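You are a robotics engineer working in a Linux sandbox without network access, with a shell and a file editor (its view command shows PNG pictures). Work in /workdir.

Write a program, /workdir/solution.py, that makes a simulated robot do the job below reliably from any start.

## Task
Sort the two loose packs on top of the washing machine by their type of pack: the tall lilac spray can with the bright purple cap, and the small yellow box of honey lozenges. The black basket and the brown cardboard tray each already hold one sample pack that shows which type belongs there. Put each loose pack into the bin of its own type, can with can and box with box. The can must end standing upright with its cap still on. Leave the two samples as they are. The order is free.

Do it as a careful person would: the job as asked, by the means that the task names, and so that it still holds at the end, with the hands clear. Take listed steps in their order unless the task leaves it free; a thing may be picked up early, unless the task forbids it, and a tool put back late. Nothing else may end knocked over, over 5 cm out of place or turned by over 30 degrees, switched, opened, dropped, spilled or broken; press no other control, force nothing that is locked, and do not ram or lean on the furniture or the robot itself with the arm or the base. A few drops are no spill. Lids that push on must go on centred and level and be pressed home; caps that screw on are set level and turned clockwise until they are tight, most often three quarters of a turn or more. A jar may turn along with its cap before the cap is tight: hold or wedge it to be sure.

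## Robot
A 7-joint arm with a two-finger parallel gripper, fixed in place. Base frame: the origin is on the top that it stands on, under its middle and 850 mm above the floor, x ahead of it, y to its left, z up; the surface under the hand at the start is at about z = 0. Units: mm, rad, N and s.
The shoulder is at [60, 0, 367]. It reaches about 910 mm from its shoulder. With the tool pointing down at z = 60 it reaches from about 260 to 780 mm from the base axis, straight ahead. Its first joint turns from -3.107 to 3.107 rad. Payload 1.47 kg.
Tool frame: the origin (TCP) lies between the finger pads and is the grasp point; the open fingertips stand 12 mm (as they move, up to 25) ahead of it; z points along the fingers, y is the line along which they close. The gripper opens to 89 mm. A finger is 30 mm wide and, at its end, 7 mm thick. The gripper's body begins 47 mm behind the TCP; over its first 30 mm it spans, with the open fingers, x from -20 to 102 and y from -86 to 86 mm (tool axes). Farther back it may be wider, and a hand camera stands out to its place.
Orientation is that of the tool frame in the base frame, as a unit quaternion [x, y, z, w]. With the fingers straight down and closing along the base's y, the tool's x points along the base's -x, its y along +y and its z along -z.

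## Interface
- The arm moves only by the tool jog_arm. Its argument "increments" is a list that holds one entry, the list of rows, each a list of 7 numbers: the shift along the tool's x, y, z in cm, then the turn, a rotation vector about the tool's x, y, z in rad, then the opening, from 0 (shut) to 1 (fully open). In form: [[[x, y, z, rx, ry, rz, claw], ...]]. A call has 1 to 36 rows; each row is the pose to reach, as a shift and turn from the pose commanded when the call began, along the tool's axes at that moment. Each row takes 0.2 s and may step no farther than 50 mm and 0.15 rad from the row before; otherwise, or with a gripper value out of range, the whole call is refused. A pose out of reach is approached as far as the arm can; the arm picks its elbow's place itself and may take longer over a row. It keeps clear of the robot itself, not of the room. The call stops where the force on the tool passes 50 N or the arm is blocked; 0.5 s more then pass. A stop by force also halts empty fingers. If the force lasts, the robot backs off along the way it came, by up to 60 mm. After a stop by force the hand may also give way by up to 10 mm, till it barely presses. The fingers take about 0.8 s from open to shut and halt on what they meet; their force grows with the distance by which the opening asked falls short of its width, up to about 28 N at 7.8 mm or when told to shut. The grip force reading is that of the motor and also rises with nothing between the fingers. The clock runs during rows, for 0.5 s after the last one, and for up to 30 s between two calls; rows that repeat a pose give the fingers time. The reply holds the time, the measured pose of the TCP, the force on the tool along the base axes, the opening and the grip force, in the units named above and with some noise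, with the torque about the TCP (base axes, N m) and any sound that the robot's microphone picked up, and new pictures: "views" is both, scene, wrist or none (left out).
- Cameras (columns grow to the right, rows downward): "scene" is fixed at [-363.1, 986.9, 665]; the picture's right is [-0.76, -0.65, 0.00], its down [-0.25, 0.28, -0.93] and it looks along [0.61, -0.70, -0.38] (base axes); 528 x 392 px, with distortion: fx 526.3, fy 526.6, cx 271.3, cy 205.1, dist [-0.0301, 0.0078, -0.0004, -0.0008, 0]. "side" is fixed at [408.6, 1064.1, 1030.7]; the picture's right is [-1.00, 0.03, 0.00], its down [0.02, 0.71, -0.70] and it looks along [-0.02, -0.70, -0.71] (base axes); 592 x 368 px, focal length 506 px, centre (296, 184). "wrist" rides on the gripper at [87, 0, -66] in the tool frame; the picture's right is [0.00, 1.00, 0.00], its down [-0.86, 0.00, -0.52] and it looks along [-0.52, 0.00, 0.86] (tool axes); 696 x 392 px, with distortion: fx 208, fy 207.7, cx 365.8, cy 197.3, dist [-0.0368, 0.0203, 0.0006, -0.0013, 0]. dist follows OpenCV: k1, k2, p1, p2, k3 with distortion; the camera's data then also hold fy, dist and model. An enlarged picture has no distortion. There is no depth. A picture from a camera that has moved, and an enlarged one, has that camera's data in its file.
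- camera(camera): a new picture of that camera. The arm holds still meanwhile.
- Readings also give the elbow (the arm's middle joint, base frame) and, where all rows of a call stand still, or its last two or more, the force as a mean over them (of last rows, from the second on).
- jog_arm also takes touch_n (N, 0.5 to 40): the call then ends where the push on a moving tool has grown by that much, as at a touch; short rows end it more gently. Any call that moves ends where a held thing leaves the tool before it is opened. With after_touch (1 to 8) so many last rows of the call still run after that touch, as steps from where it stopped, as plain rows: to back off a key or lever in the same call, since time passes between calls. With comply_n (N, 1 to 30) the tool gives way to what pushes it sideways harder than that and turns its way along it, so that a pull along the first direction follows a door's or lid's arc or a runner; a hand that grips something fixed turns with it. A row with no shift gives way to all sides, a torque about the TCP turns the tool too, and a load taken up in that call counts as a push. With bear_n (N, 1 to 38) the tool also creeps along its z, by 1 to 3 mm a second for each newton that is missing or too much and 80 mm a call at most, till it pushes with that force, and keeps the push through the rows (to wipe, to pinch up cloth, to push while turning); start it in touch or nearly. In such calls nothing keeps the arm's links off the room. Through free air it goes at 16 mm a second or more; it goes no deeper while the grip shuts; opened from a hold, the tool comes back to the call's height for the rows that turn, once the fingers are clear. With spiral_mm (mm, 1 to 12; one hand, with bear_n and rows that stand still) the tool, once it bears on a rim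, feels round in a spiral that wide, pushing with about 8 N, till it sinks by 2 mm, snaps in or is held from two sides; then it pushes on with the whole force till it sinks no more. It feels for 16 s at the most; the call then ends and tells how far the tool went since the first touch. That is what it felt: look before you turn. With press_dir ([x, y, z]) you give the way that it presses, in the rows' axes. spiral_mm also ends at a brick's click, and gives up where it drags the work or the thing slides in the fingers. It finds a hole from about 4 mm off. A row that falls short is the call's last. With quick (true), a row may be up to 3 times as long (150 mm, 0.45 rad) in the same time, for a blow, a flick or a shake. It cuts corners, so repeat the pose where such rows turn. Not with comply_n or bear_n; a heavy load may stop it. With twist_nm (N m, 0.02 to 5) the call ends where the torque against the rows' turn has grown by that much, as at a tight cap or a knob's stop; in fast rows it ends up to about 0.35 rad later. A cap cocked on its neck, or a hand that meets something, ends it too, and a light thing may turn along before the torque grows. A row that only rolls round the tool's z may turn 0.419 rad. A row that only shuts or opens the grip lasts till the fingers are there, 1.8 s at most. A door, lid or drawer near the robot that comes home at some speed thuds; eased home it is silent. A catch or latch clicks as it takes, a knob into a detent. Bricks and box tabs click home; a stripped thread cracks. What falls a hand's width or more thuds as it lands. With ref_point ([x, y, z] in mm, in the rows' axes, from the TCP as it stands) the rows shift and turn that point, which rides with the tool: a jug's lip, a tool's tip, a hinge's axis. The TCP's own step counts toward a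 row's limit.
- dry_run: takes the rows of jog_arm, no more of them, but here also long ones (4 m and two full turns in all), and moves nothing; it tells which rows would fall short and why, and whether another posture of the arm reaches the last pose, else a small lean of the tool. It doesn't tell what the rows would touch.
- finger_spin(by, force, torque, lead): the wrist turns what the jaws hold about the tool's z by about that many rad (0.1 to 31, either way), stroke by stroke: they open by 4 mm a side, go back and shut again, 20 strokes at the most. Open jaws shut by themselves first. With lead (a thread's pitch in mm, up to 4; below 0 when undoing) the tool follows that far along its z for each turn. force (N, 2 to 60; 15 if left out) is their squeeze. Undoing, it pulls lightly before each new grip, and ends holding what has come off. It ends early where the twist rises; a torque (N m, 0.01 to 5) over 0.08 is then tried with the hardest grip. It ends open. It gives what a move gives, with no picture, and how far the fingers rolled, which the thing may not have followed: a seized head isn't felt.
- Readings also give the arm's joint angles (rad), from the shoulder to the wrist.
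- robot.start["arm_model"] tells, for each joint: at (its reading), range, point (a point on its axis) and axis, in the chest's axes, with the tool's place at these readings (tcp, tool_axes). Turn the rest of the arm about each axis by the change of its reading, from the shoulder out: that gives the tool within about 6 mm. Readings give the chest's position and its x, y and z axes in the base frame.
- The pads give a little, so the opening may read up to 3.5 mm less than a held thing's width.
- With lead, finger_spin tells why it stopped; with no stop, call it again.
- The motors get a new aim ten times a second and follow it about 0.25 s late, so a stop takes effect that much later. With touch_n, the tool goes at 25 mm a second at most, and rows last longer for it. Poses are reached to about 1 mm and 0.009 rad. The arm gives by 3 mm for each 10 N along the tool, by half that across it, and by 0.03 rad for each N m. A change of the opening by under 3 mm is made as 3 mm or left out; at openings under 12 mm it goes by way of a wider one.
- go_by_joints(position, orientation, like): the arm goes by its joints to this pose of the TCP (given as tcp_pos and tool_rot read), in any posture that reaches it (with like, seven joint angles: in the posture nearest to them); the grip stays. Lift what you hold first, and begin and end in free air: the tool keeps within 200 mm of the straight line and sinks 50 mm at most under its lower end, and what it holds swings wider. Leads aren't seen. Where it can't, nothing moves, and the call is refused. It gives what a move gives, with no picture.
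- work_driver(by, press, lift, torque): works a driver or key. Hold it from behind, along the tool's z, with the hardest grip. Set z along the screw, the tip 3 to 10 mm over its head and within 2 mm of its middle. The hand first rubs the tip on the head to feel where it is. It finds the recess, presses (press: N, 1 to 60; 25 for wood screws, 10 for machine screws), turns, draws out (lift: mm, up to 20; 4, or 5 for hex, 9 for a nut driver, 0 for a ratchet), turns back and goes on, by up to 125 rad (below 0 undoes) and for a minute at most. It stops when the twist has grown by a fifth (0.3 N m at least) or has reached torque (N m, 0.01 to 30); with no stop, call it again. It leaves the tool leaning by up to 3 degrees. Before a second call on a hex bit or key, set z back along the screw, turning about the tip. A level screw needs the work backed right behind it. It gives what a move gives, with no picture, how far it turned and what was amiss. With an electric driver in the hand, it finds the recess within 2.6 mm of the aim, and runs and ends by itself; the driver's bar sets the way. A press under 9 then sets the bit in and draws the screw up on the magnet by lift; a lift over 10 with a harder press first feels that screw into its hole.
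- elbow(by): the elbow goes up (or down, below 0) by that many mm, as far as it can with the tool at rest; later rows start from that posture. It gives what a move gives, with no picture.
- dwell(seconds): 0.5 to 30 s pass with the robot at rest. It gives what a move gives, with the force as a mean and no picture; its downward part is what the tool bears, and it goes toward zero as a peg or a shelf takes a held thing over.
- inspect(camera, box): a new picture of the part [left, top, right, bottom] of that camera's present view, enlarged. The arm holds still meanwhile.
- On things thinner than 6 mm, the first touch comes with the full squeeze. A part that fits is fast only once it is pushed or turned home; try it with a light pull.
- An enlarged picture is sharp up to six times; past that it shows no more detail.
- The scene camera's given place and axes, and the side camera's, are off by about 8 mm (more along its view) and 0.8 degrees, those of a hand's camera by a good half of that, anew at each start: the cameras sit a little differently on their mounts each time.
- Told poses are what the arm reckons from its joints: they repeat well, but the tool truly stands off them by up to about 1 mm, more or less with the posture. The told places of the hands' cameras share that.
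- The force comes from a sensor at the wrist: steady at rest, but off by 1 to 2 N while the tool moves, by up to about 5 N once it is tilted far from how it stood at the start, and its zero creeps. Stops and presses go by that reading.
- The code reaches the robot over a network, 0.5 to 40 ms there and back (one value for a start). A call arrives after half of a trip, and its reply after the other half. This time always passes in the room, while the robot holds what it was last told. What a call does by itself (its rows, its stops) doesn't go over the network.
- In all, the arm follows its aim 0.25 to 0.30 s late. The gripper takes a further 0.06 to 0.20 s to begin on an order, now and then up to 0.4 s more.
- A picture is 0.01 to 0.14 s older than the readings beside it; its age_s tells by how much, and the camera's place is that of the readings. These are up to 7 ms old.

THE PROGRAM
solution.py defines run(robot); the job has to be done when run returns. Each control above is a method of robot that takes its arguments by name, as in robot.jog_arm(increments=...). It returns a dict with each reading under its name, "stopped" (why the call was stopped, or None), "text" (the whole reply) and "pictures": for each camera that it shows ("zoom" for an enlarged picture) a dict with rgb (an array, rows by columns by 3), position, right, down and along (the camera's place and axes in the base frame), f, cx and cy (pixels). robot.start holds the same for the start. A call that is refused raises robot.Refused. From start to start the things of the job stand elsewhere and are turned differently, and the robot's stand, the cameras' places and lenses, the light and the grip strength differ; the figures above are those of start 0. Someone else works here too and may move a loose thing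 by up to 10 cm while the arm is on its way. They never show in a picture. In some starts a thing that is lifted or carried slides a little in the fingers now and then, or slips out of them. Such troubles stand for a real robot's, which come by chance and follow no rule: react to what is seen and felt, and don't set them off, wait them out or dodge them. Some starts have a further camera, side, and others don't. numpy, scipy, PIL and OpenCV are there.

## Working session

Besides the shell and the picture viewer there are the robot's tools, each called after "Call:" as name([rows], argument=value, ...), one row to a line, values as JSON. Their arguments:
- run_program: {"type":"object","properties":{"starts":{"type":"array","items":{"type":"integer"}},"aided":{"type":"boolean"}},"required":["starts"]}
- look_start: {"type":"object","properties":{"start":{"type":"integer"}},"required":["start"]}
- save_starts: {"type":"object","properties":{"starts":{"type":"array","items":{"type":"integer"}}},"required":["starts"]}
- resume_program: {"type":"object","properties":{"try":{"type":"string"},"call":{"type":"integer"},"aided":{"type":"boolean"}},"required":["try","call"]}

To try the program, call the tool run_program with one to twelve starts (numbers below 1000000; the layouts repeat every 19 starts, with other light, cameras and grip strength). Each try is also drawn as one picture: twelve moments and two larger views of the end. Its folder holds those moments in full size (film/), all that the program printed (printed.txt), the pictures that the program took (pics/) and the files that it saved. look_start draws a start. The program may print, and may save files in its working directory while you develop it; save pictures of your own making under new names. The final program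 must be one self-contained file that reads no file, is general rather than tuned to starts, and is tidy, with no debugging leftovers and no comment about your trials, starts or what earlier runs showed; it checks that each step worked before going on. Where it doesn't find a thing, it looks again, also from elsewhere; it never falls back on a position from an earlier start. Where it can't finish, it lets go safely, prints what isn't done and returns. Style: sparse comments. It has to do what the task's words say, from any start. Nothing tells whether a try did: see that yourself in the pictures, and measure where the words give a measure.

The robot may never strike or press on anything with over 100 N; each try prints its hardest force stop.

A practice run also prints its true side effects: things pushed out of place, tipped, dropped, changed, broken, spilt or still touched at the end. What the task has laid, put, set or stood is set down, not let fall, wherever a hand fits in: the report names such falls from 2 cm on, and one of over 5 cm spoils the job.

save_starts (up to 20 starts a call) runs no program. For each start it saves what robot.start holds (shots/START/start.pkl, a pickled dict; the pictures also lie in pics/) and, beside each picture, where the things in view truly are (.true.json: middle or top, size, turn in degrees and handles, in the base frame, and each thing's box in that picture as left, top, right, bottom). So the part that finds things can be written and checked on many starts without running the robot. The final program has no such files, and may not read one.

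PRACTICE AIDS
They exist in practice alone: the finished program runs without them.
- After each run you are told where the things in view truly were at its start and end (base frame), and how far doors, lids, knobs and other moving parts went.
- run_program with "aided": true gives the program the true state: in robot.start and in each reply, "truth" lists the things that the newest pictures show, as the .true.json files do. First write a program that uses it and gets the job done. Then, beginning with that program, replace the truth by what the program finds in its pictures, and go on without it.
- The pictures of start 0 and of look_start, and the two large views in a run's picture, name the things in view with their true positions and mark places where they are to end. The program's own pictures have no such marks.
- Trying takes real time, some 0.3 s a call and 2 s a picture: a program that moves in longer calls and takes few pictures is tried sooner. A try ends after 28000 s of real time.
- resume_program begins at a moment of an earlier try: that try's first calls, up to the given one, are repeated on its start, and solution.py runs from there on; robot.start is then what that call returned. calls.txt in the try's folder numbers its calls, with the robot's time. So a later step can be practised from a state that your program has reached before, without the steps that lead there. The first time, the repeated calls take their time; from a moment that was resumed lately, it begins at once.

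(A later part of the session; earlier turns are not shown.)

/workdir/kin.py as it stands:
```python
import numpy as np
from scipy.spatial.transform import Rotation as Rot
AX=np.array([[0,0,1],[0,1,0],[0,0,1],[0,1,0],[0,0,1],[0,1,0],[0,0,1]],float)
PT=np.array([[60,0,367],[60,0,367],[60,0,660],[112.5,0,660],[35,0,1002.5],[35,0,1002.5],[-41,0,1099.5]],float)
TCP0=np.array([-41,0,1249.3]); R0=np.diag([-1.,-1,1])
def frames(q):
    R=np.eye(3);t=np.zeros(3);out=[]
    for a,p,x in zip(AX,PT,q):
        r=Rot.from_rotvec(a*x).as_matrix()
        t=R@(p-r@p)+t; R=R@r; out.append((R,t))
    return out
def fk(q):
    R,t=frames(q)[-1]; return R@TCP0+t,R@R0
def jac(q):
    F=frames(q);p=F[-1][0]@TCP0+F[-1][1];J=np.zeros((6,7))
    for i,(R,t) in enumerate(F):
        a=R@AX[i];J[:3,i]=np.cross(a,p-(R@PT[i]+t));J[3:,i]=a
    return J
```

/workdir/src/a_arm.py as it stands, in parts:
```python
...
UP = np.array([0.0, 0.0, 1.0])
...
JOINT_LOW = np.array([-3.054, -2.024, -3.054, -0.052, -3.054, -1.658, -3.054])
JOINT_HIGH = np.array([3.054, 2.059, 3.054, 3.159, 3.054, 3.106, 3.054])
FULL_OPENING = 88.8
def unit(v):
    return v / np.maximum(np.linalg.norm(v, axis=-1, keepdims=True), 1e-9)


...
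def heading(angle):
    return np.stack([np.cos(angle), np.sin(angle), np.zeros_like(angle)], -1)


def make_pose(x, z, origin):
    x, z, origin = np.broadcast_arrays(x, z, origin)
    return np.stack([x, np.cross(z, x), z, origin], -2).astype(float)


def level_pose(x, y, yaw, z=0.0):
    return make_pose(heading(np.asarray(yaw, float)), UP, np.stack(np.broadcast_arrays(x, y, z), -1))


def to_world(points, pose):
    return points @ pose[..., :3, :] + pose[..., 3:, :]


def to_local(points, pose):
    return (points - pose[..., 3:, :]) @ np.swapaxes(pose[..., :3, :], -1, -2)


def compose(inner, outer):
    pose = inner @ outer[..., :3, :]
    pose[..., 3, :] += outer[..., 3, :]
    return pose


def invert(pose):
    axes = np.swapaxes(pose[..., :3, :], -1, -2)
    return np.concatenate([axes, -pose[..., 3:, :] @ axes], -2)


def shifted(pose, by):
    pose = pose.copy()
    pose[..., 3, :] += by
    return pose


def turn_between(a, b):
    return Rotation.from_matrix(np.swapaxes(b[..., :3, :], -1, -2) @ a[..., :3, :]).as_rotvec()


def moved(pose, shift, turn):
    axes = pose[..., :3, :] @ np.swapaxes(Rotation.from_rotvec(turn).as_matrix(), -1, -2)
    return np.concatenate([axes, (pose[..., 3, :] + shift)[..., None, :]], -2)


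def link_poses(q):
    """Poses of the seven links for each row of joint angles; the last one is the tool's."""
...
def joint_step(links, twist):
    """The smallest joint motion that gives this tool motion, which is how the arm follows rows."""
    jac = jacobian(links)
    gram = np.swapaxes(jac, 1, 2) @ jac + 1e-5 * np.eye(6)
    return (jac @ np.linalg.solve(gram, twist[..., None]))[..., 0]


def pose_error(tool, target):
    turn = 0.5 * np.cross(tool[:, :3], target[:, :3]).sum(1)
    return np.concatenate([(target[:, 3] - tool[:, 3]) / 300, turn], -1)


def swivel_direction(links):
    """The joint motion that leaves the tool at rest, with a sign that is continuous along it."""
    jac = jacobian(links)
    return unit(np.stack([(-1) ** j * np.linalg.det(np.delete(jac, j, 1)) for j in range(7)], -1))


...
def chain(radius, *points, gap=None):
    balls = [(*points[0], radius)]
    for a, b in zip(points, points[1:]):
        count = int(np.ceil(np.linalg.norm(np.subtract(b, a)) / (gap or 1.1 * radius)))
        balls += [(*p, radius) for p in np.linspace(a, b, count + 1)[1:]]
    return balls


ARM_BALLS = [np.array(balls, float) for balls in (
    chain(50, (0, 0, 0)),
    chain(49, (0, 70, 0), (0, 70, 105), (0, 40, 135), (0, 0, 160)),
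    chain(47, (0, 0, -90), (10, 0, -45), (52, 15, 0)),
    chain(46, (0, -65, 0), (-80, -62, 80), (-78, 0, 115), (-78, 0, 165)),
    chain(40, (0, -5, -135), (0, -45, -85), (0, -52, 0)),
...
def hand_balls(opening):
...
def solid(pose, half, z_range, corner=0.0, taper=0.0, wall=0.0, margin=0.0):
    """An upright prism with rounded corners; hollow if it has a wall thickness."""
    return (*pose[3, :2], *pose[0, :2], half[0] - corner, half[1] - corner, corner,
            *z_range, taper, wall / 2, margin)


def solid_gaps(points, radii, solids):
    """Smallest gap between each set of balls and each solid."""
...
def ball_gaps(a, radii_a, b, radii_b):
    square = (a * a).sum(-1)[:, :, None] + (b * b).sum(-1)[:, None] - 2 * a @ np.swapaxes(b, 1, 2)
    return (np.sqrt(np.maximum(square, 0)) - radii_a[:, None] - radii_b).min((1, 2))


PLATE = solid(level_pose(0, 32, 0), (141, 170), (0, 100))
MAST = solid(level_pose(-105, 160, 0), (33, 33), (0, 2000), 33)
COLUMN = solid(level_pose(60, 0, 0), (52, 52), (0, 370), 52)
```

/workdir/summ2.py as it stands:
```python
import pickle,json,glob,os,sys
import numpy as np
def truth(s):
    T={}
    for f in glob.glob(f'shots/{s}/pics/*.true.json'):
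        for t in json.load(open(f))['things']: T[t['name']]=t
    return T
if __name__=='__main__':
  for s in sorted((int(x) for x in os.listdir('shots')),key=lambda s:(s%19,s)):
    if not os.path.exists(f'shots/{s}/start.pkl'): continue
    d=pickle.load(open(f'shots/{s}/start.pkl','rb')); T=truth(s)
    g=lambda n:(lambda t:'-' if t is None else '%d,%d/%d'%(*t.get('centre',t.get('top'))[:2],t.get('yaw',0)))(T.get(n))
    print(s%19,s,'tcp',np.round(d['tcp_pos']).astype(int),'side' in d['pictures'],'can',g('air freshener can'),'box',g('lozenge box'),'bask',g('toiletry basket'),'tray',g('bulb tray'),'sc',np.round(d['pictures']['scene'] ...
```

```bash
cd /workdir; cat >> src/a_arm.py <<'E'

# ---------------------------------------------------------------- motion planning

COMFORT = 25.0
SOFT_LOW = JOINT_LOW + [0.12, 0.12, 0.12, 0.6, 0.12, 0.12, 0.08]
SOFT_HIGH = JOINT_HIGH - [0.12, 0.12, 0.12, 0.08, 0.12, 0.12, 0.08]
MM_PER_RAD_TO_LIMIT = np.array([100, 100, 100, 130, 100, 100, 150])


@dataclass
class Space:
    """What the arm, with its present opening and load, has to keep clear of."""
    solids: list
    opening: float
    load: np.ndarray = None
    load_solids: list = None
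    arm_solids: list = field(default_factory=list)

    def __post_init__(self):
        self.balls = ARM_BALLS + [hand_balls(self.opening)]

    def hand_gaps(self, tool):
        hand = self.balls[6]
        return solid_gaps(to_world(hand[:, :3], tool), hand[:, 3], self.solids + [PLATE, COLUMN])

    def gaps(self, q, links, grip):
        points = [to_world(balls[:, :3], links[:, j]) for j, balls in enumerate(self.balls)]

        def part(a, b):
            return np.concatenate(points[a:b], 1), np.concatenate([x[:, 3] for x in self.balls[a:b]])

        gaps = [solid_gaps(*part(1, 6), self.solids + self.arm_solids) - 8,
                solid_gaps(*part(6, 7), self.solids),
                solid_gaps(*part(1, 7), [MAST]) - 12,
                solid_gaps(*part(3, 7), [PLATE, COLUMN]) - 8,
                ball_gaps(*part(0, 2), *part(4, 7)) - 10,
                ball_gaps(*part(2, 4), *part(6, 7)) - 10,
                ball_gaps(*part(4, 5), points[6][:, 2:], self.balls[6][2:, 3]) - 5,
                np.minimum(q - SOFT_LOW, SOFT_HIGH - q) * MM_PER_RAD_TO_LIMIT]
        if self.load is not None:
            load = to_world(self.load[:, :3], compose(grip, links[:, 6])), self.load[:, 3]
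            gaps += [solid_gaps(*load, self.load_solids + [PLATE, COLUMN, MAST]),
                     ball_gaps(*part(0, 5), *load) - 10]
        return np.column_stack(gaps)


@dataclass
class Routes:
    """A batch of candidate motions that all go through the same kinds of leg."""
    path: np.ndarray
    cost: np.ndarray
    risk: np.ndarray
    grip: np.ndarray
    goal: np.ndarray
    kinds: tuple = ()

    @classmethod
    def at(cls, q, grip=None):
        grip = level_pose(0, 0, 0) if grip is None else grip
        return cls(np.array(q, float)[None, None], np.zeros(1), np.zeros(1), grip[None], grip[None])

    def __len__(self):
        return len(self.path)

    def __getitem__(self, i):
        return Routes(self.path[i], self.cost[i], self.risk[i], self.grip[i], self.goal[i], self.kinds)

    @property
    def tool(self):
        return link_poses(self.path[:, -1])[:, 6]

    def best(self):
        return self[np.argsort(self.cost + self.risk)[:1]]

    def resample(self, count, rng):
        if not len(self):
            return self
        excess = self.risk - self.risk.min()
        weight = np.exp(-excess / max(np.percentile(excess, 40), 150))
        return self[rng.choice(len(self), count, p=weight / weight.sum())]

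    def advance(self, space, kind, steps, step):
        """Simulate one leg, keep the routes that stay clear, and charge them for tight places."""
        q = self.path[:, -1].copy()
        links = link_poses(q)
        floor = np.minimum(space.gaps(q, links, self.grip) - 1.5, 0)
        cost, risk, worst = self.cost.copy(), self.risk.copy(), np.zeros(len(q))
        alive = np.ones(len(q), bool)
        for k in range(1, int(steps.max()) + 1):
            i = np.flatnonzero(alive & (steps >= k))
            if not len(i):
                break
            motion, target = step(i, k, links[i])
            near = link_poses(q[i] + motion)
            fix = joint_step(near, pose_error(near[:, 6], target))
            q[i] += motion + fix
            new = link_poses(q[i])
            travel = np.linalg.norm(new[:, :, 3] - links[i, :, 3], axis=-1).max(1)
            travel += 40 * np.abs(motion).max(1)
            links[i] = new
            gaps = space.gaps(q[i], new, self.grip[i])
            tight = (np.maximum(1 - gaps / COMFORT, 0) ** 2).sum(1)
            cost[i] += travel
            risk[i] += 4 * tight * travel
            worst[i] = np.maximum(worst[i], tight)
            alive[i] = (gaps > floor[i]).all(1) & (np.abs(motion).max(1) < 0.3) & (np.abs(fix).max(1) < 0.05)
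        path = np.concatenate([self.path, q[:, None]], 1)
        return Routes(path, cost + 60 * (steps > 0), risk + 300 * worst, self.grip, self.goal,
                      self.kinds + (kind,))[alive]

    def straight(self, space, targets, kind="move", stride=25.0):
        if not len(self):
            return self
        start = self.tool
        targets = np.broadcast_to(targets, start.shape)
        shift, turn = targets[:, 3] - start[:, 3], turn_between(start, targets)
        length = np.maximum(np.linalg.norm(shift, axis=1), 250 * np.linalg.norm(turn, axis=1))
        steps = np.where(length > 0.5, np.ceil(length / stride), 0)

        def step(i, k, links):
            share = (k / steps[i])[:, None]
            target = moved(start[i], shift[i] * share, turn[i] * share)
            return joint_step(links, pose_error(links[:, 6], target)), target

        return self.advance(space, kind, steps, step)

    def swivel(self, space, rng, chance):
        if not len(self):
            return self
        amount = rng.uniform(0.25, 1.6, len(self)) * rng.choice([-1, 1], len(self))
        amount *= rng.random(len(self)) < chance
        steps, tool = np.ceil(np.abs(amount) / 0.12), self.tool

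        def step(i, k, links):
            return swivel_direction(links) * (amount[i] / steps[i])[:, None], tool[i]

        return replace(self, cost=self.cost + 200 * (steps > 0)).advance(space, "swivel", steps, step)

    def detour(self, space, rng, chance, span):
        """Go part of the way to the goal by a random pose; a load keeps its tilt."""
        if not len(self):
            return self
        n, start = len(self), self.tool
        share = rng.uniform(*span, (n, 1))
        size = rng.choice([0.3, 0.6, 1.0], (n, 1))
        shift = (self.goal[:, 3] - start[:, 3]) * share + rng.normal(0, 110, (n, 3)) * size * [1, 1, 0]
        shift[:, 2] += (rng.uniform(0, 220, (n, 1)) * size)[:, 0] * (rng.random(n) < 0.65)
        via = moved(start, shift, turn_between(start, self.goal) * share)
        turn = UP * rng.normal(0, 1.3, (n, 1)) * size
        if space.load is None:
            turn += rng.normal(0, 0.35, (n, 3)) * size
        via = moved(via, 0, turn)
        return self.straight(space, np.where(rng.random((n, 1, 1)) < chance, via, start))

    def reach(self, space, rng, count):
        """Take each route to its goal through free air."""
        routes = self.detour(space, rng, 0.65, (-0.05, 0.5)).resample(count, rng)
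        routes = routes.swivel(space, rng, 0.2).detour(space, rng, 0.55, (0.3, 1.05)).resample(count, rng)
        return routes.straight(space, routes.goal).resample(count, rng).swivel(space, rng, 0.3)
E
cat > src/b_world.py <<'E'

# ---------------------------------------------------------------- the things and the room

CAN_RADIUS, CAN_HEIGHT, CAP_HEIGHT, SAMPLE_CAN_HEIGHT = 27.0, 245.0, 50.0, 201.0
BOX_HALF = np.array([42.5, 12.0, 35.0])
SAMPLE_BOX_HALF = np.array([50.0, 15.0, 45.0])
BIN_FLOOR = 3.0
TAP_SPACING, TAP_HEIGHT = 140.0, 170.0


@dataclass
class Bin:
    half: tuple
    height: float
    corner: float
    taper: float
    wall: float


BINS = {"tray": Bin((150.0, 80.0), 35.0, 12.0, 0.0, 4.0),
        "basket": Bin((122.5, 72.5), 118.0, 24.0, 0.1, 7.0)}
HALF_SIZES = {"can": np.array([CAN_RADIUS, CAN_RADIUS, CAN_HEIGHT / 2]),
              "sample can": np.array([CAN_RADIUS, CAN_RADIUS, SAMPLE_CAN_HEIGHT / 2]),
              "box": BOX_HALF, "sample box": SAMPLE_BOX_HALF}
CORNERS = np.array(list(itertools.product((-1.0, 1.0), repeat=3)))


def ring(radius, z, count=24):
    return heading(np.arange(count) * 2 * np.pi / count) * radius + z * UP


def load_balls(pack):
    if pack == "can":
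        z = CAN_HEIGHT / 2
        rim = [(*p, 5) for p in ring(CAN_RADIUS - 3, 4 - z, 8)]
        return np.array(chain(CAN_RADIUS + 1, (0, 0, 27 - z), (0, 0, z - 20)) + rim)
    core = [(x, 0, z, 13) for x in (-30, -10, 10, 30) for z in (-23, 0, 23)]
    return np.array(core + [(*p, 5) for p in CORNERS * (BOX_HALF - 3)])


def stances(name):
    """The ways in which a pack can rest, as poses of its middle over the origin; upright first."""
    x, y, z = np.eye(3)
    axes = [(x, z), (-z, x)] if name.endswith("can") else [(x, z), (x, y), (-z, x)]
    poses = [make_pose(a, b, np.zeros(3)) for a, b in axes]
    return [shifted(pose, UP * (np.abs(pose[:3, 2]) @ HALF_SIZES[name])) for pose in poses]


def is_upright(pose):
    return pose[2, 2] > 0.97


def thing_solid(name, pose, margin, hollow=True):
    if name in BINS:
        b = BINS[name]
        if hollow:
            return solid(pose, b.half, (0, b.height), b.corner, b.taper, b.wall, margin)
        return solid(pose, b.half, (0, b.height), b.corner, b.taper, margin=margin)
    half = HALF_SIZES[name]
    if name.endswith("can") and is_upright(pose):
        return solid(pose, half, (0, pose[3, 2] + half[2]), CAN_RADIUS, margin=margin)
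    along = pose[np.argmax(np.hypot(pose[:3, 0], pose[:3, 1]) * half)]
    frame = level_pose(*pose[3, :2], np.arctan2(along[1], along[0]))
    extent = np.abs(to_local(to_world(CORNERS * half, pose), frame)).max(0)
    return solid(frame, extent, (0, extent[2]), margin=margin)


def room_solids(taps, margin):
    """Furniture about the taps' frame: x runs along the wall towards the dryer, y into the wall."""
    blocks = [((-2000, 2000), (55, 900), (0, 2000)),        # wall
              ((-135, 135), (-28, 60), (0, 262)),           # taps and hoses
              ((-2000, 2000), (-190, 900), (502, 2000)),    # shelf and what stands on it
              ((-2000, -270), (-110, 60), (0, 2000)),       # shelf bracket and sink tap
              ((-2000, -315), (-620, 60), (0, 70)),         # sink
              ((330, 2000), (-620, 60), (0, 85))]           # things on the dryer
    solids = []
    for x, y, z in blocks:
        middle = compose(level_pose(np.mean(x), np.mean(y), 0), taps)
        solids.append(solid(middle, (np.ptp(x) / 2, np.ptp(y) / 2), z, margin=margin))
    return solids


def table_solid(margin):
    return solid(level_pose(0, 0, 0), (3000, 3000), (-1000, 0), margin=margin)


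def obstacles(world, margin, skip=(), hollow=True):
    things = [thing_solid(name, pose, margin, hollow) for name, pose in world.items()
              if name != "taps" and name not in skip]
    return things + room_solids(world["taps"], max(margin, 10))


# ---------------------------------------------------------------- grasps and placements

STANDOFF = 95.0
RELEASE_PLAY = {"can": 26.0, "box": 14.0}
APPROACH_PLAY = 38.0


def pitched(along, pitch, origin):
    """Tool pose that points along a level direction and down by the pitch, with the camera ahead."""
    c, s = np.cos(pitch)[..., None], np.sin(pitch)[..., None]
    return make_pose(s * along + c * UP, c * along - s * UP, origin)


def grasp_options(pack, pose):
    """Tool poses that hold the pack, the cost of each, and the width between the pads."""
    middle = pose[3]
    if pack == "can" and is_upright(pose):
        yaw, pitch = (x.ravel() for x in np.meshgrid(np.radians(range(0, 360, 6)), np.radians([5, 14, 22, 30])))
        tool = pitched(heading(yaw), pitch, middle + 45 * UP)
        return shifted(tool, -5 * tool[:, 2]), 300 * np.abs(pitch - 0.3), 2 * CAN_RADIUS
    if pack == "can":
        pitch, place = (x.ravel() for x in np.meshgrid(np.radians([62, 68, 75, 82]), [0, 20, 40]))
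        tool = pitched(unit(pose[2] * [1, 1, 0]), pitch + 2 * (np.pi / 2 - pitch), middle + place[:, None] * pose[2])
        tool[:, :2] *= np.sign(tool[:, 0] @ pose[2])[:, None, None]
        return shifted(tool, -4 * tool[:, 2]), np.zeros(len(tool)), 2 * CAN_RADIUS
    tall = np.argmax(np.abs(pose[:3, 2]))
    across, along = sorted({0, 1, 2} - {tall}, key=lambda axis: BOX_HALF[axis])
    side, tilt = (x.ravel() for x in np.meshgrid([-1, 1], np.radians(range(-40, 50, 8))))
    top = middle[2] + BOX_HALF[tall]
    tip = hand_balls(2 * BOX_HALF[across])[-1, 2] + 6
    lowest = tip * np.cos(tilt) + 15 * np.abs(np.sin(tilt)) + 5
    height = np.maximum(top - 18 + 8 * np.cos(tilt), lowest)
    tool = pitched(side[:, None] * unit(pose[along] * [1, 1, 0]), np.pi / 2 - tilt,
                   middle * [1, 1, 0] + height[:, None] * UP)
    return tool, 250 * np.abs(tilt), 2 * BOX_HALF[across]


def rest_options(world, pack, bin_name, rng, count):
    """Random resting poses of the pack inside its bin, with their gap to everything else."""
    b = BINS[bin_name]
    spots = rng.uniform(-1, 1, (count, 2)) * (np.array(b.half) - 25)
    frames = compose(level_pose(*spots.T, rng.uniform(-np.pi, np.pi, count), BIN_FLOOR), world[bin_name])
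    options = stances(pack)[:1]
    if pack == "box":
        options = stances(pack)
        options += [compose(pose, shifted(make_pose(np.eye(3)[0], -UP, np.zeros(3)), 2 * pose[3])) for pose in options]
    rests = compose(np.array(options)[rng.integers(len(options), size=count)], frames)
    balls = load_balls(pack)
    gaps = solid_gaps(to_world(balls[:, :3], rests), balls[:, 3],
                      obstacles(world, 0, [pack]) + [PLATE]).min(1)
    return rests[gaps > 5], gaps[gaps > 5]


def plan_place(routes, world, pack, bin_name, width, rng, count, lift=True):
    """Lift, carry over the bin, lower, let go and draw back."""
    balls = load_balls(pack)
    near = obstacles(world, 2, [pack])
    around = obstacles(world, 10, [pack])
    close = Space(near + [table_solid(1)], width, balls, near)
    release = Space(close.solids, width + RELEASE_PLAY[pack])
    carry = Space(around + [table_solid(10)], width, balls, around + [table_solid(10)])
    rests, room = rest_options(world, pack, bin_name, rng, 8 * count)
    if not len(routes) or not len(rests):
        return routes[:0]
    height = BINS[bin_name].height + 22

    routes = routes.resample(12 * count, rng)
    choice = rng.integers(len(rests), size=len(routes))
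    tool = compose(invert(routes.grip), rests[choice])
    usable = np.flatnonzero((tool[:, 2, 2] < 0.02) & within_reach(tool))
    gap = release.hand_gaps(tool[usable]).min(1)
    usable, gap = usable[gap > 0], gap[gap > 0]
    if not len(usable):
        return routes[:0]
    wanted = 40 if pack == "can" else 22
    squeeze = np.maximum(1 - room[choice[usable]] / wanted, 0) ** 2 + np.maximum(1 - gap / COMFORT, 0) ** 2
    routes = replace(routes[usable], goal=shifted(tool[usable], (height - BIN_FLOOR) * UP))
    routes = replace(routes, risk=routes.risk + 1200 * squeeze).resample(count, rng)

    if lift:
        tool = routes.tool
        held = compose(routes.grip, tool)
        bottom = (to_world(balls[:, :3], held)[..., 2] - balls[:, 3]).min(1)
        rise = np.maximum(rng.choice([height, height, height, 95, 145], len(routes)), height) - bottom
        routes = routes.straight(close, shifted(tool, np.maximum(rise, 0)[:, None] * UP), "lift", 15)
    routes = routes.resample(count, rng).reach(carry, rng, count)
    routes = routes.straight(close, shifted(routes.goal, (BIN_FLOOR - height) * UP), "lower", 10)
    if not len(routes):
        return routes
    routes = routes.resample(count // 2, rng)
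    tool = routes.tool
    back = -tool[:, 2]
    if pack == "box":
        back = unit(back + UP * rng.choice([0, 1, 9], (len(routes), 1)))
    return routes.straight(release, shifted(tool, back * (85 if pack == "can" else 105)), "withdraw", 10)


def within_reach(tool):
    wrist = tool[:, 3] - 247 * tool[:, 2]
    from_shoulder = wrist - [60, 0, 367]
    return (np.linalg.norm(from_shoulder, axis=1) < 690) & (np.hypot(*from_shoulder[:, :2].T) > 110)


def plan_pick(q, opening, world, pack, rng, count):
    """Go to a standoff in front of the pack and on to a grasp."""
    grasps, cost, width = grasp_options(pack, world[pack])
    spread = min(width + APPROACH_PLAY, FULL_OPENING)
    travel = Space(obstacles(world, 12, hollow=False) + [table_solid(12)], opening)
    close = Space(obstacles(world, 3, [pack]) + [table_solid(1)], spread,
                  arm_solids=[thing_solid(pack, world[pack], 5)])
    standoffs = shifted(grasps, -STANDOFF * grasps[:, 2])
    usable = np.flatnonzero((close.hand_gaps(grasps).min(1) > 0) & within_reach(grasps)
                            & (travel.hand_gaps(standoffs).min(1) > 0))
    if not len(usable):
        return Routes.at(q)[:0], width
    choice = rng.choice(usable, count)
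    routes = replace(Routes.at(q)[np.zeros(count, int)], goal=standoffs[choice], cost=cost[choice],
                     grip=compose(world[pack], invert(grasps[choice])))
    routes = routes.reach(travel, rng, count)
    return routes.straight(close, compose(invert(routes.grip), world[pack]), "approach", 12), width
E
cat > build.sh <<'E'
cd /workdir; cat src/[a-z]_*.py > lib.py
E
cat > tw.py <<'E'
from lib import *
import dev,os
from summ2 import truth
def true_world(s):
    T={}
    for k in range(s%19,200,19):
        if os.path.exists(f'/workdir/shots/{k}/start.pkl'): T.update(truth(k))
    T.update(truth(s))
    P=lambda t,z=None:level_pose(*t.get('centre',t.get('top'))[:2],np.radians(t['yaw']),t.get('centre',[0,0,0])[2] if z is None else z)
    w={'can':P(T['air freshener can'],122.5),'box':P(T['lozenge box']),'basket':P(T['toiletry basket'],0),'tray':P(T['bulb tray'],0)}
    w['sample can']=P(T['disinfectant can'],103.5) if 'disinfectant can' in T else compose(level_pose(-100,0,0,103.5),w['tray'])
    w['sample box']=compose(level_pose(50,25,0,48),w['basket'])
    n=w['basket'][1]
    if 'washer cold valve' in T: v=np.array(T['washer cold valve']['centre'])*[1,1,0]-70*w['basket'][0]
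    else:
        u=w['basket'][0];v=n*454+u*(w['basket'][3]@u-160);print('guess taps',s)
    w['taps']=shifted(level_pose(0,0,np.radians(T['toiletry basket']['yaw'])),v)
    return w
E
cat > ptest.py <<'E'
from tw import *
import time,sys
np.set_printoptions(suppress=True,precision=2,linewidth=170)
for s in map(int,sys.argv[2:]):
    w=true_world(s);q=dev.load(s)['joint angles'];rng=np.random.default_rng(0);N=int(sys.argv[1])
    for pack,b in(('box','basket'),('can','tray')):
        t=time.time();r,wd=plan_pick(q,88.8,w,pack,rng,N);n1=len(r);t1=time.time()-t
        r=plan_place(r,w,pack,b,wd,rng,N)
        if not len(r): print(s,pack,'FAIL',n1);continue
        x=r.best();L=link_poses(x.path[0])[:,6];rest=compose(x.grip[0],L[-2]);loc=compose(rest,invert(w[b]))
        print(s,pack,n1,len(r),'t %.1f %.1f cost %.0f risk %.0f'%(t1,time.time()-t,x.cost[0],x.risk[0]),''.join(k[0] if np.abs(a-c).max()>1e-3 else '.' for k,a,c in zip(x.kinds,x.path[0],x.path[0,1:])),'rest',loc[3].round(),'yaw %.0f'%np.degrees(np.arctan2(loc[0,1],loc[0,0])),'pitch %.0f'%np.degrees(np.arctan2(-L[-2,2,2],L[-2,0,2])))
        w[pack]=rest;q=x.path[0,-1]
E
sh build.sh; export OMP_NUM_THREADS=1 OPENBLAS_NUM_THREADS=1; (python3 ptest.py 800 0 1 3 4 5 6 7 8 9 > p1.txt 2>&1 &  python3 ptest.py 800 10 11 12 13 14 15 16 17 18 > p2.txt 2>&1; wait); cat p1.txt p2.txt
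```

```text
0 box FAIL 707
0 can 726 371 t 0.8 1.9 cost 1770 risk 0 m..m.alm..m.lw rest [ 77.  -6. 125.] yaw 159 pitch 30
1 box FAIL 600
1 can 704 364 t 0.8 1.9 cost 1722 risk 15 m..m.alm..m.lw rest [ 67.   6. 126.] yaw 59 pitch 22
3 box FAIL 734
3 can FAIL 0
4 box FAIL 730
4 can FAIL 643
5 box 779 372 t 0.8 2.2 cost 2058 risk 3567 m..m.al...m.lw rest [-54.  -6.  38.] yaw 42 pitch 74
5 can 727 310 t 0.6 1.7 cost 1210 risk 10 ...m.al...m.lw rest [ 30.  11. 126.] yaw 57 pitch 30
6 box 612 400 t 0.7 2.0 cost 2373 risk 5028 ...msalms.m.lw rest [-54.  -4.  38.] yaw -56 pitch 82
6 can 77 223 t 0.6 1.5 cost 2382 risk 719 ..mmsal.s.mslw rest [ 54.   6. 126.] yaw -143 pitch 30
7 box FAIL 387
7 can 638 399 t 0.7 1.8 cost 1797 risk 8 ..mm.al..mm.lw rest [ 63.  -1. 125.] yaw -144 pitch 30
8 box FAIL 0
8 can FAIL 197
9 box FAIL 743
9 can FAIL 0
10 box 742 345 t 0.7 2.3 cost 2372 risk 4921 ...m.al..mmslw rest [-38.  -2.  38.] yaw -88 pitch 114
10 can FAIL 622
11 box FAIL 0
11 can 689 384 t 0.8 1.9 cost 1646 risk 20 m..m.al...m.lw rest [ 60.  -9. 125.] yaw -104 pitch 30
12 box FAIL 754
12 can FAIL 0
13 box FAIL 731
13 can FAIL 634
guess taps 14
14 box 790 399 t 0.8 2.4 cost 2334 risk 2633 m.mm.al..mm.lw rest [-47.  -9.  38.] yaw 45 pitch 74
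14 can 738 295 t 0.7 1.7 cost 1268 risk 3 ...m.al...m.lw rest [ 73.  -9. 125.] yaw -5 pitch 30
15 box 750 400 t 0.8 2.3 cost 1860 risk 3268 m..m.alm..m.lw rest [-47.   4.  38.] yaw 147 pitch 82
15 can 750 357 t 0.6 1.7 cost 1491 risk 32 m..m.al..mm.lw rest [  1. -11. 125.] yaw -175 pitch 22
16 box FAIL 0
16 can 596 348 t 0.6 1.8 cost 1762 risk 11369 ...m.al...m.lw rest [ 45.  -4. 126.] yaw -86 pitch 30
17 box FAIL 635
17 can FAIL 0
18 box 678 276 t 0.8 2.2 cost 2955 risk 5394 ..mm.alm..mslw rest [-38.   2.  38.] yaw 71 pitch 106
18 can FAIL 624
```

```bash
cd /workdir; cat > exp2.py <<'E'

def run(robot):
    import pickle
    LOG=[];S={'r':robot.start}
    def go(T):
        A=link_poses(np.array([S['r']['joint angles']]))[0,6];d=A[:3]@(T[3]-A[3]);w=A[:3]@turn_between(A,T)
        n=int(max(3,np.linalg.norm(d)/30,np.linalg.norm(w)/.12))+1
        S['r']=r=robot.jog_arm(increments=[[[*map(float,d*k/n/10),*map(float,w*k/n),1.0] for k in range(1,n+1)]],views='wrist');print(r['tcp_pos'],r['stopped'])
        LOG.append(r['pictures']['wrist']);LOG.append(robot.inspect(camera='wrist',box=[215,40,515,260])['pictures']['zoom'])
    X=np.array([1.,0,0])
    go(pitched(-X,np.array(1.57),np.array([430,-90,300.])))
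    go(pitched(-X,np.array(1.57),np.array([400,-100,200.])))
    go(pitched(-X,np.array(1.25),np.array([380,-100,200.])))
    go(pitched(-X,np.array(1.57),np.array([420,-50,320.])))
    go(pitched(-X,np.array(1.57),np.array([660,-80,290.])))
    for cam,b in(('scene',[215,190,345,280]),('scene',[80,170,240,320]),('side',[180,50,310,220]),('side',[180,190,310,368])):
        LOG.append(robot.inspect(camera=cam,box=b)['pictures']['zoom'])
    pickle.dump(LOG,open('log.pkl','wb'))
E
cat lib.py exp2.py > solution.py
```

```text
(no output)
```

Call:
run_program(starts=[1])

```text
start 1: the program ran to its end; ended at 8 s after 14 calls; force stops 0; side effects: none; picture: runs/007_start1/film.png
truly, at the start (base frame, mm): lozenge box middle [266.0, 70.0, 35.0], turned 179.0 degrees; black basket top [360.0, -111.0, 3.0], turned 180.0 degrees; air freshener can middle [550.0, 95.0, 106.0], turned -137.0 degrees; bulb tray top [660.0, -91.0, 3.0], turned 180.0 degrees; air freshener can cap middle [550.0, 95.0, 220.0], turned -137.0 degrees; toiletry basket middle [360.0, -111.0, 59.0], turned 180.0 degrees; face mask box middle [310.0, -136.0, 49.0], turned 180.0 degrees; disinfectant can cap middle [760.0, -91.0, 179.0], turned 180.0 degrees; wool wash bottle middle [467.0, -284.0, 623.0], turned -179.0 degrees; stain powder tub middle [354.0, -302.0, 586.0], turned 179.0 degrees; bulb tray middle [660.0, -91.0, 18.0], turned 180.0 degrees; disinfectant can middle [760.0, -91.0, 87.0], turned 180.0 degrees; washer cold valve middle [450.0, -404.0, 170.0], turned to 90.0 degrees (shut 0.0, open 90.0); fabric softener bottle middle [582.0, -287.0, 653.0], turned -178.0 degrees; washer hot valve middle [590.0, -404.0, 170.0], turned to 90.0 degrees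 (shut 0.0, open 90.0); stain powder tub cap middle [354.0, -302.0, 637.0], turned 179.0 degrees
truly, at the end (base frame, mm): lozenge box middle [266.0, 70.0, 35.0], turned 179.0 degrees; black basket top [360.0, -111.0, 3.0], turned 180.0 degrees; air freshener can middle [550.0, 95.0, 106.0], turned -137.0 degrees; bulb tray top [660.0, -91.0, 3.0], turned 180.0 degrees; disinfectant can cap middle [760.0, -91.0, 179.0], turned 180.0 degrees; air freshener can cap middle [550.0, 95.0, 220.0], turned -137.0 degrees; disinfectant can middle [760.0, -91.0, 87.0], turned 180.0 degrees; bulb tray middle [660.0, -91.0, 18.0], turned 180.0 degrees; washer hot valve middle [590.0, -404.0, 170.0], turned to 90.0 degrees (shut 0.0, open 90.0); toiletry basket middle [360.0, -111.0, 59.0], turned 180.0 degrees; washing machine soap drawer middle [706.0, 83.0, -80.0], slid to 0.0 (shut 0.0, open 200.0); washer cold valve middle [450.0, -404.0, 170.0], turned to 90.0 degrees (shut 0.0, open 90.0); fabric softener bottle middle [725.0, -284.0, 653.0], turned 178.0 degrees; fabric softener bottle middle [582.0, -287.0, 653.0], turned -178.0 degrees; face mask box middle [310.0, -136.0, 49.0], turned 180.0 degrees; wool wash bottle middle [467.0, -284.0, 623.0], turned -179.0 degrees
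truly, parts that move: washer cold valve turns from 0 (shut) to 90 (open) degrees: 90 at the start, 90 to 90 on the way, 90 at the end; washer hot valve turns from 0 (shut) to 90 (open) degrees: 90 at the start, 90 to 90 on the way, 90 at the end; washing machine power button slides from 0 (shut) to 2 (open) mm: -0 at the start, -0 to -0 on the way, -0 at the end; washing machine program dial turns from 0 (shut) to 315 (open) degrees: 0 at the start, 0 to 0 on the way, 0 at the end; washing machine start button slides from 0 (shut) to 2 (open) mm: -0 at the start, -0 to -0 on the way, -0 at the end; washing machine soap drawer slides from 0 (shut) to 200 (open) mm: 0 at the start, 0 to 0 on the way, 0 at the end
[430.2, -90.2, 300.1] None
[399.7, -99.7, 198.8] None
[379.9, -99.1, 200.9] None
[419.3, -50.4, 320.0] None
[660.4, -78.3, 288.4] None
```

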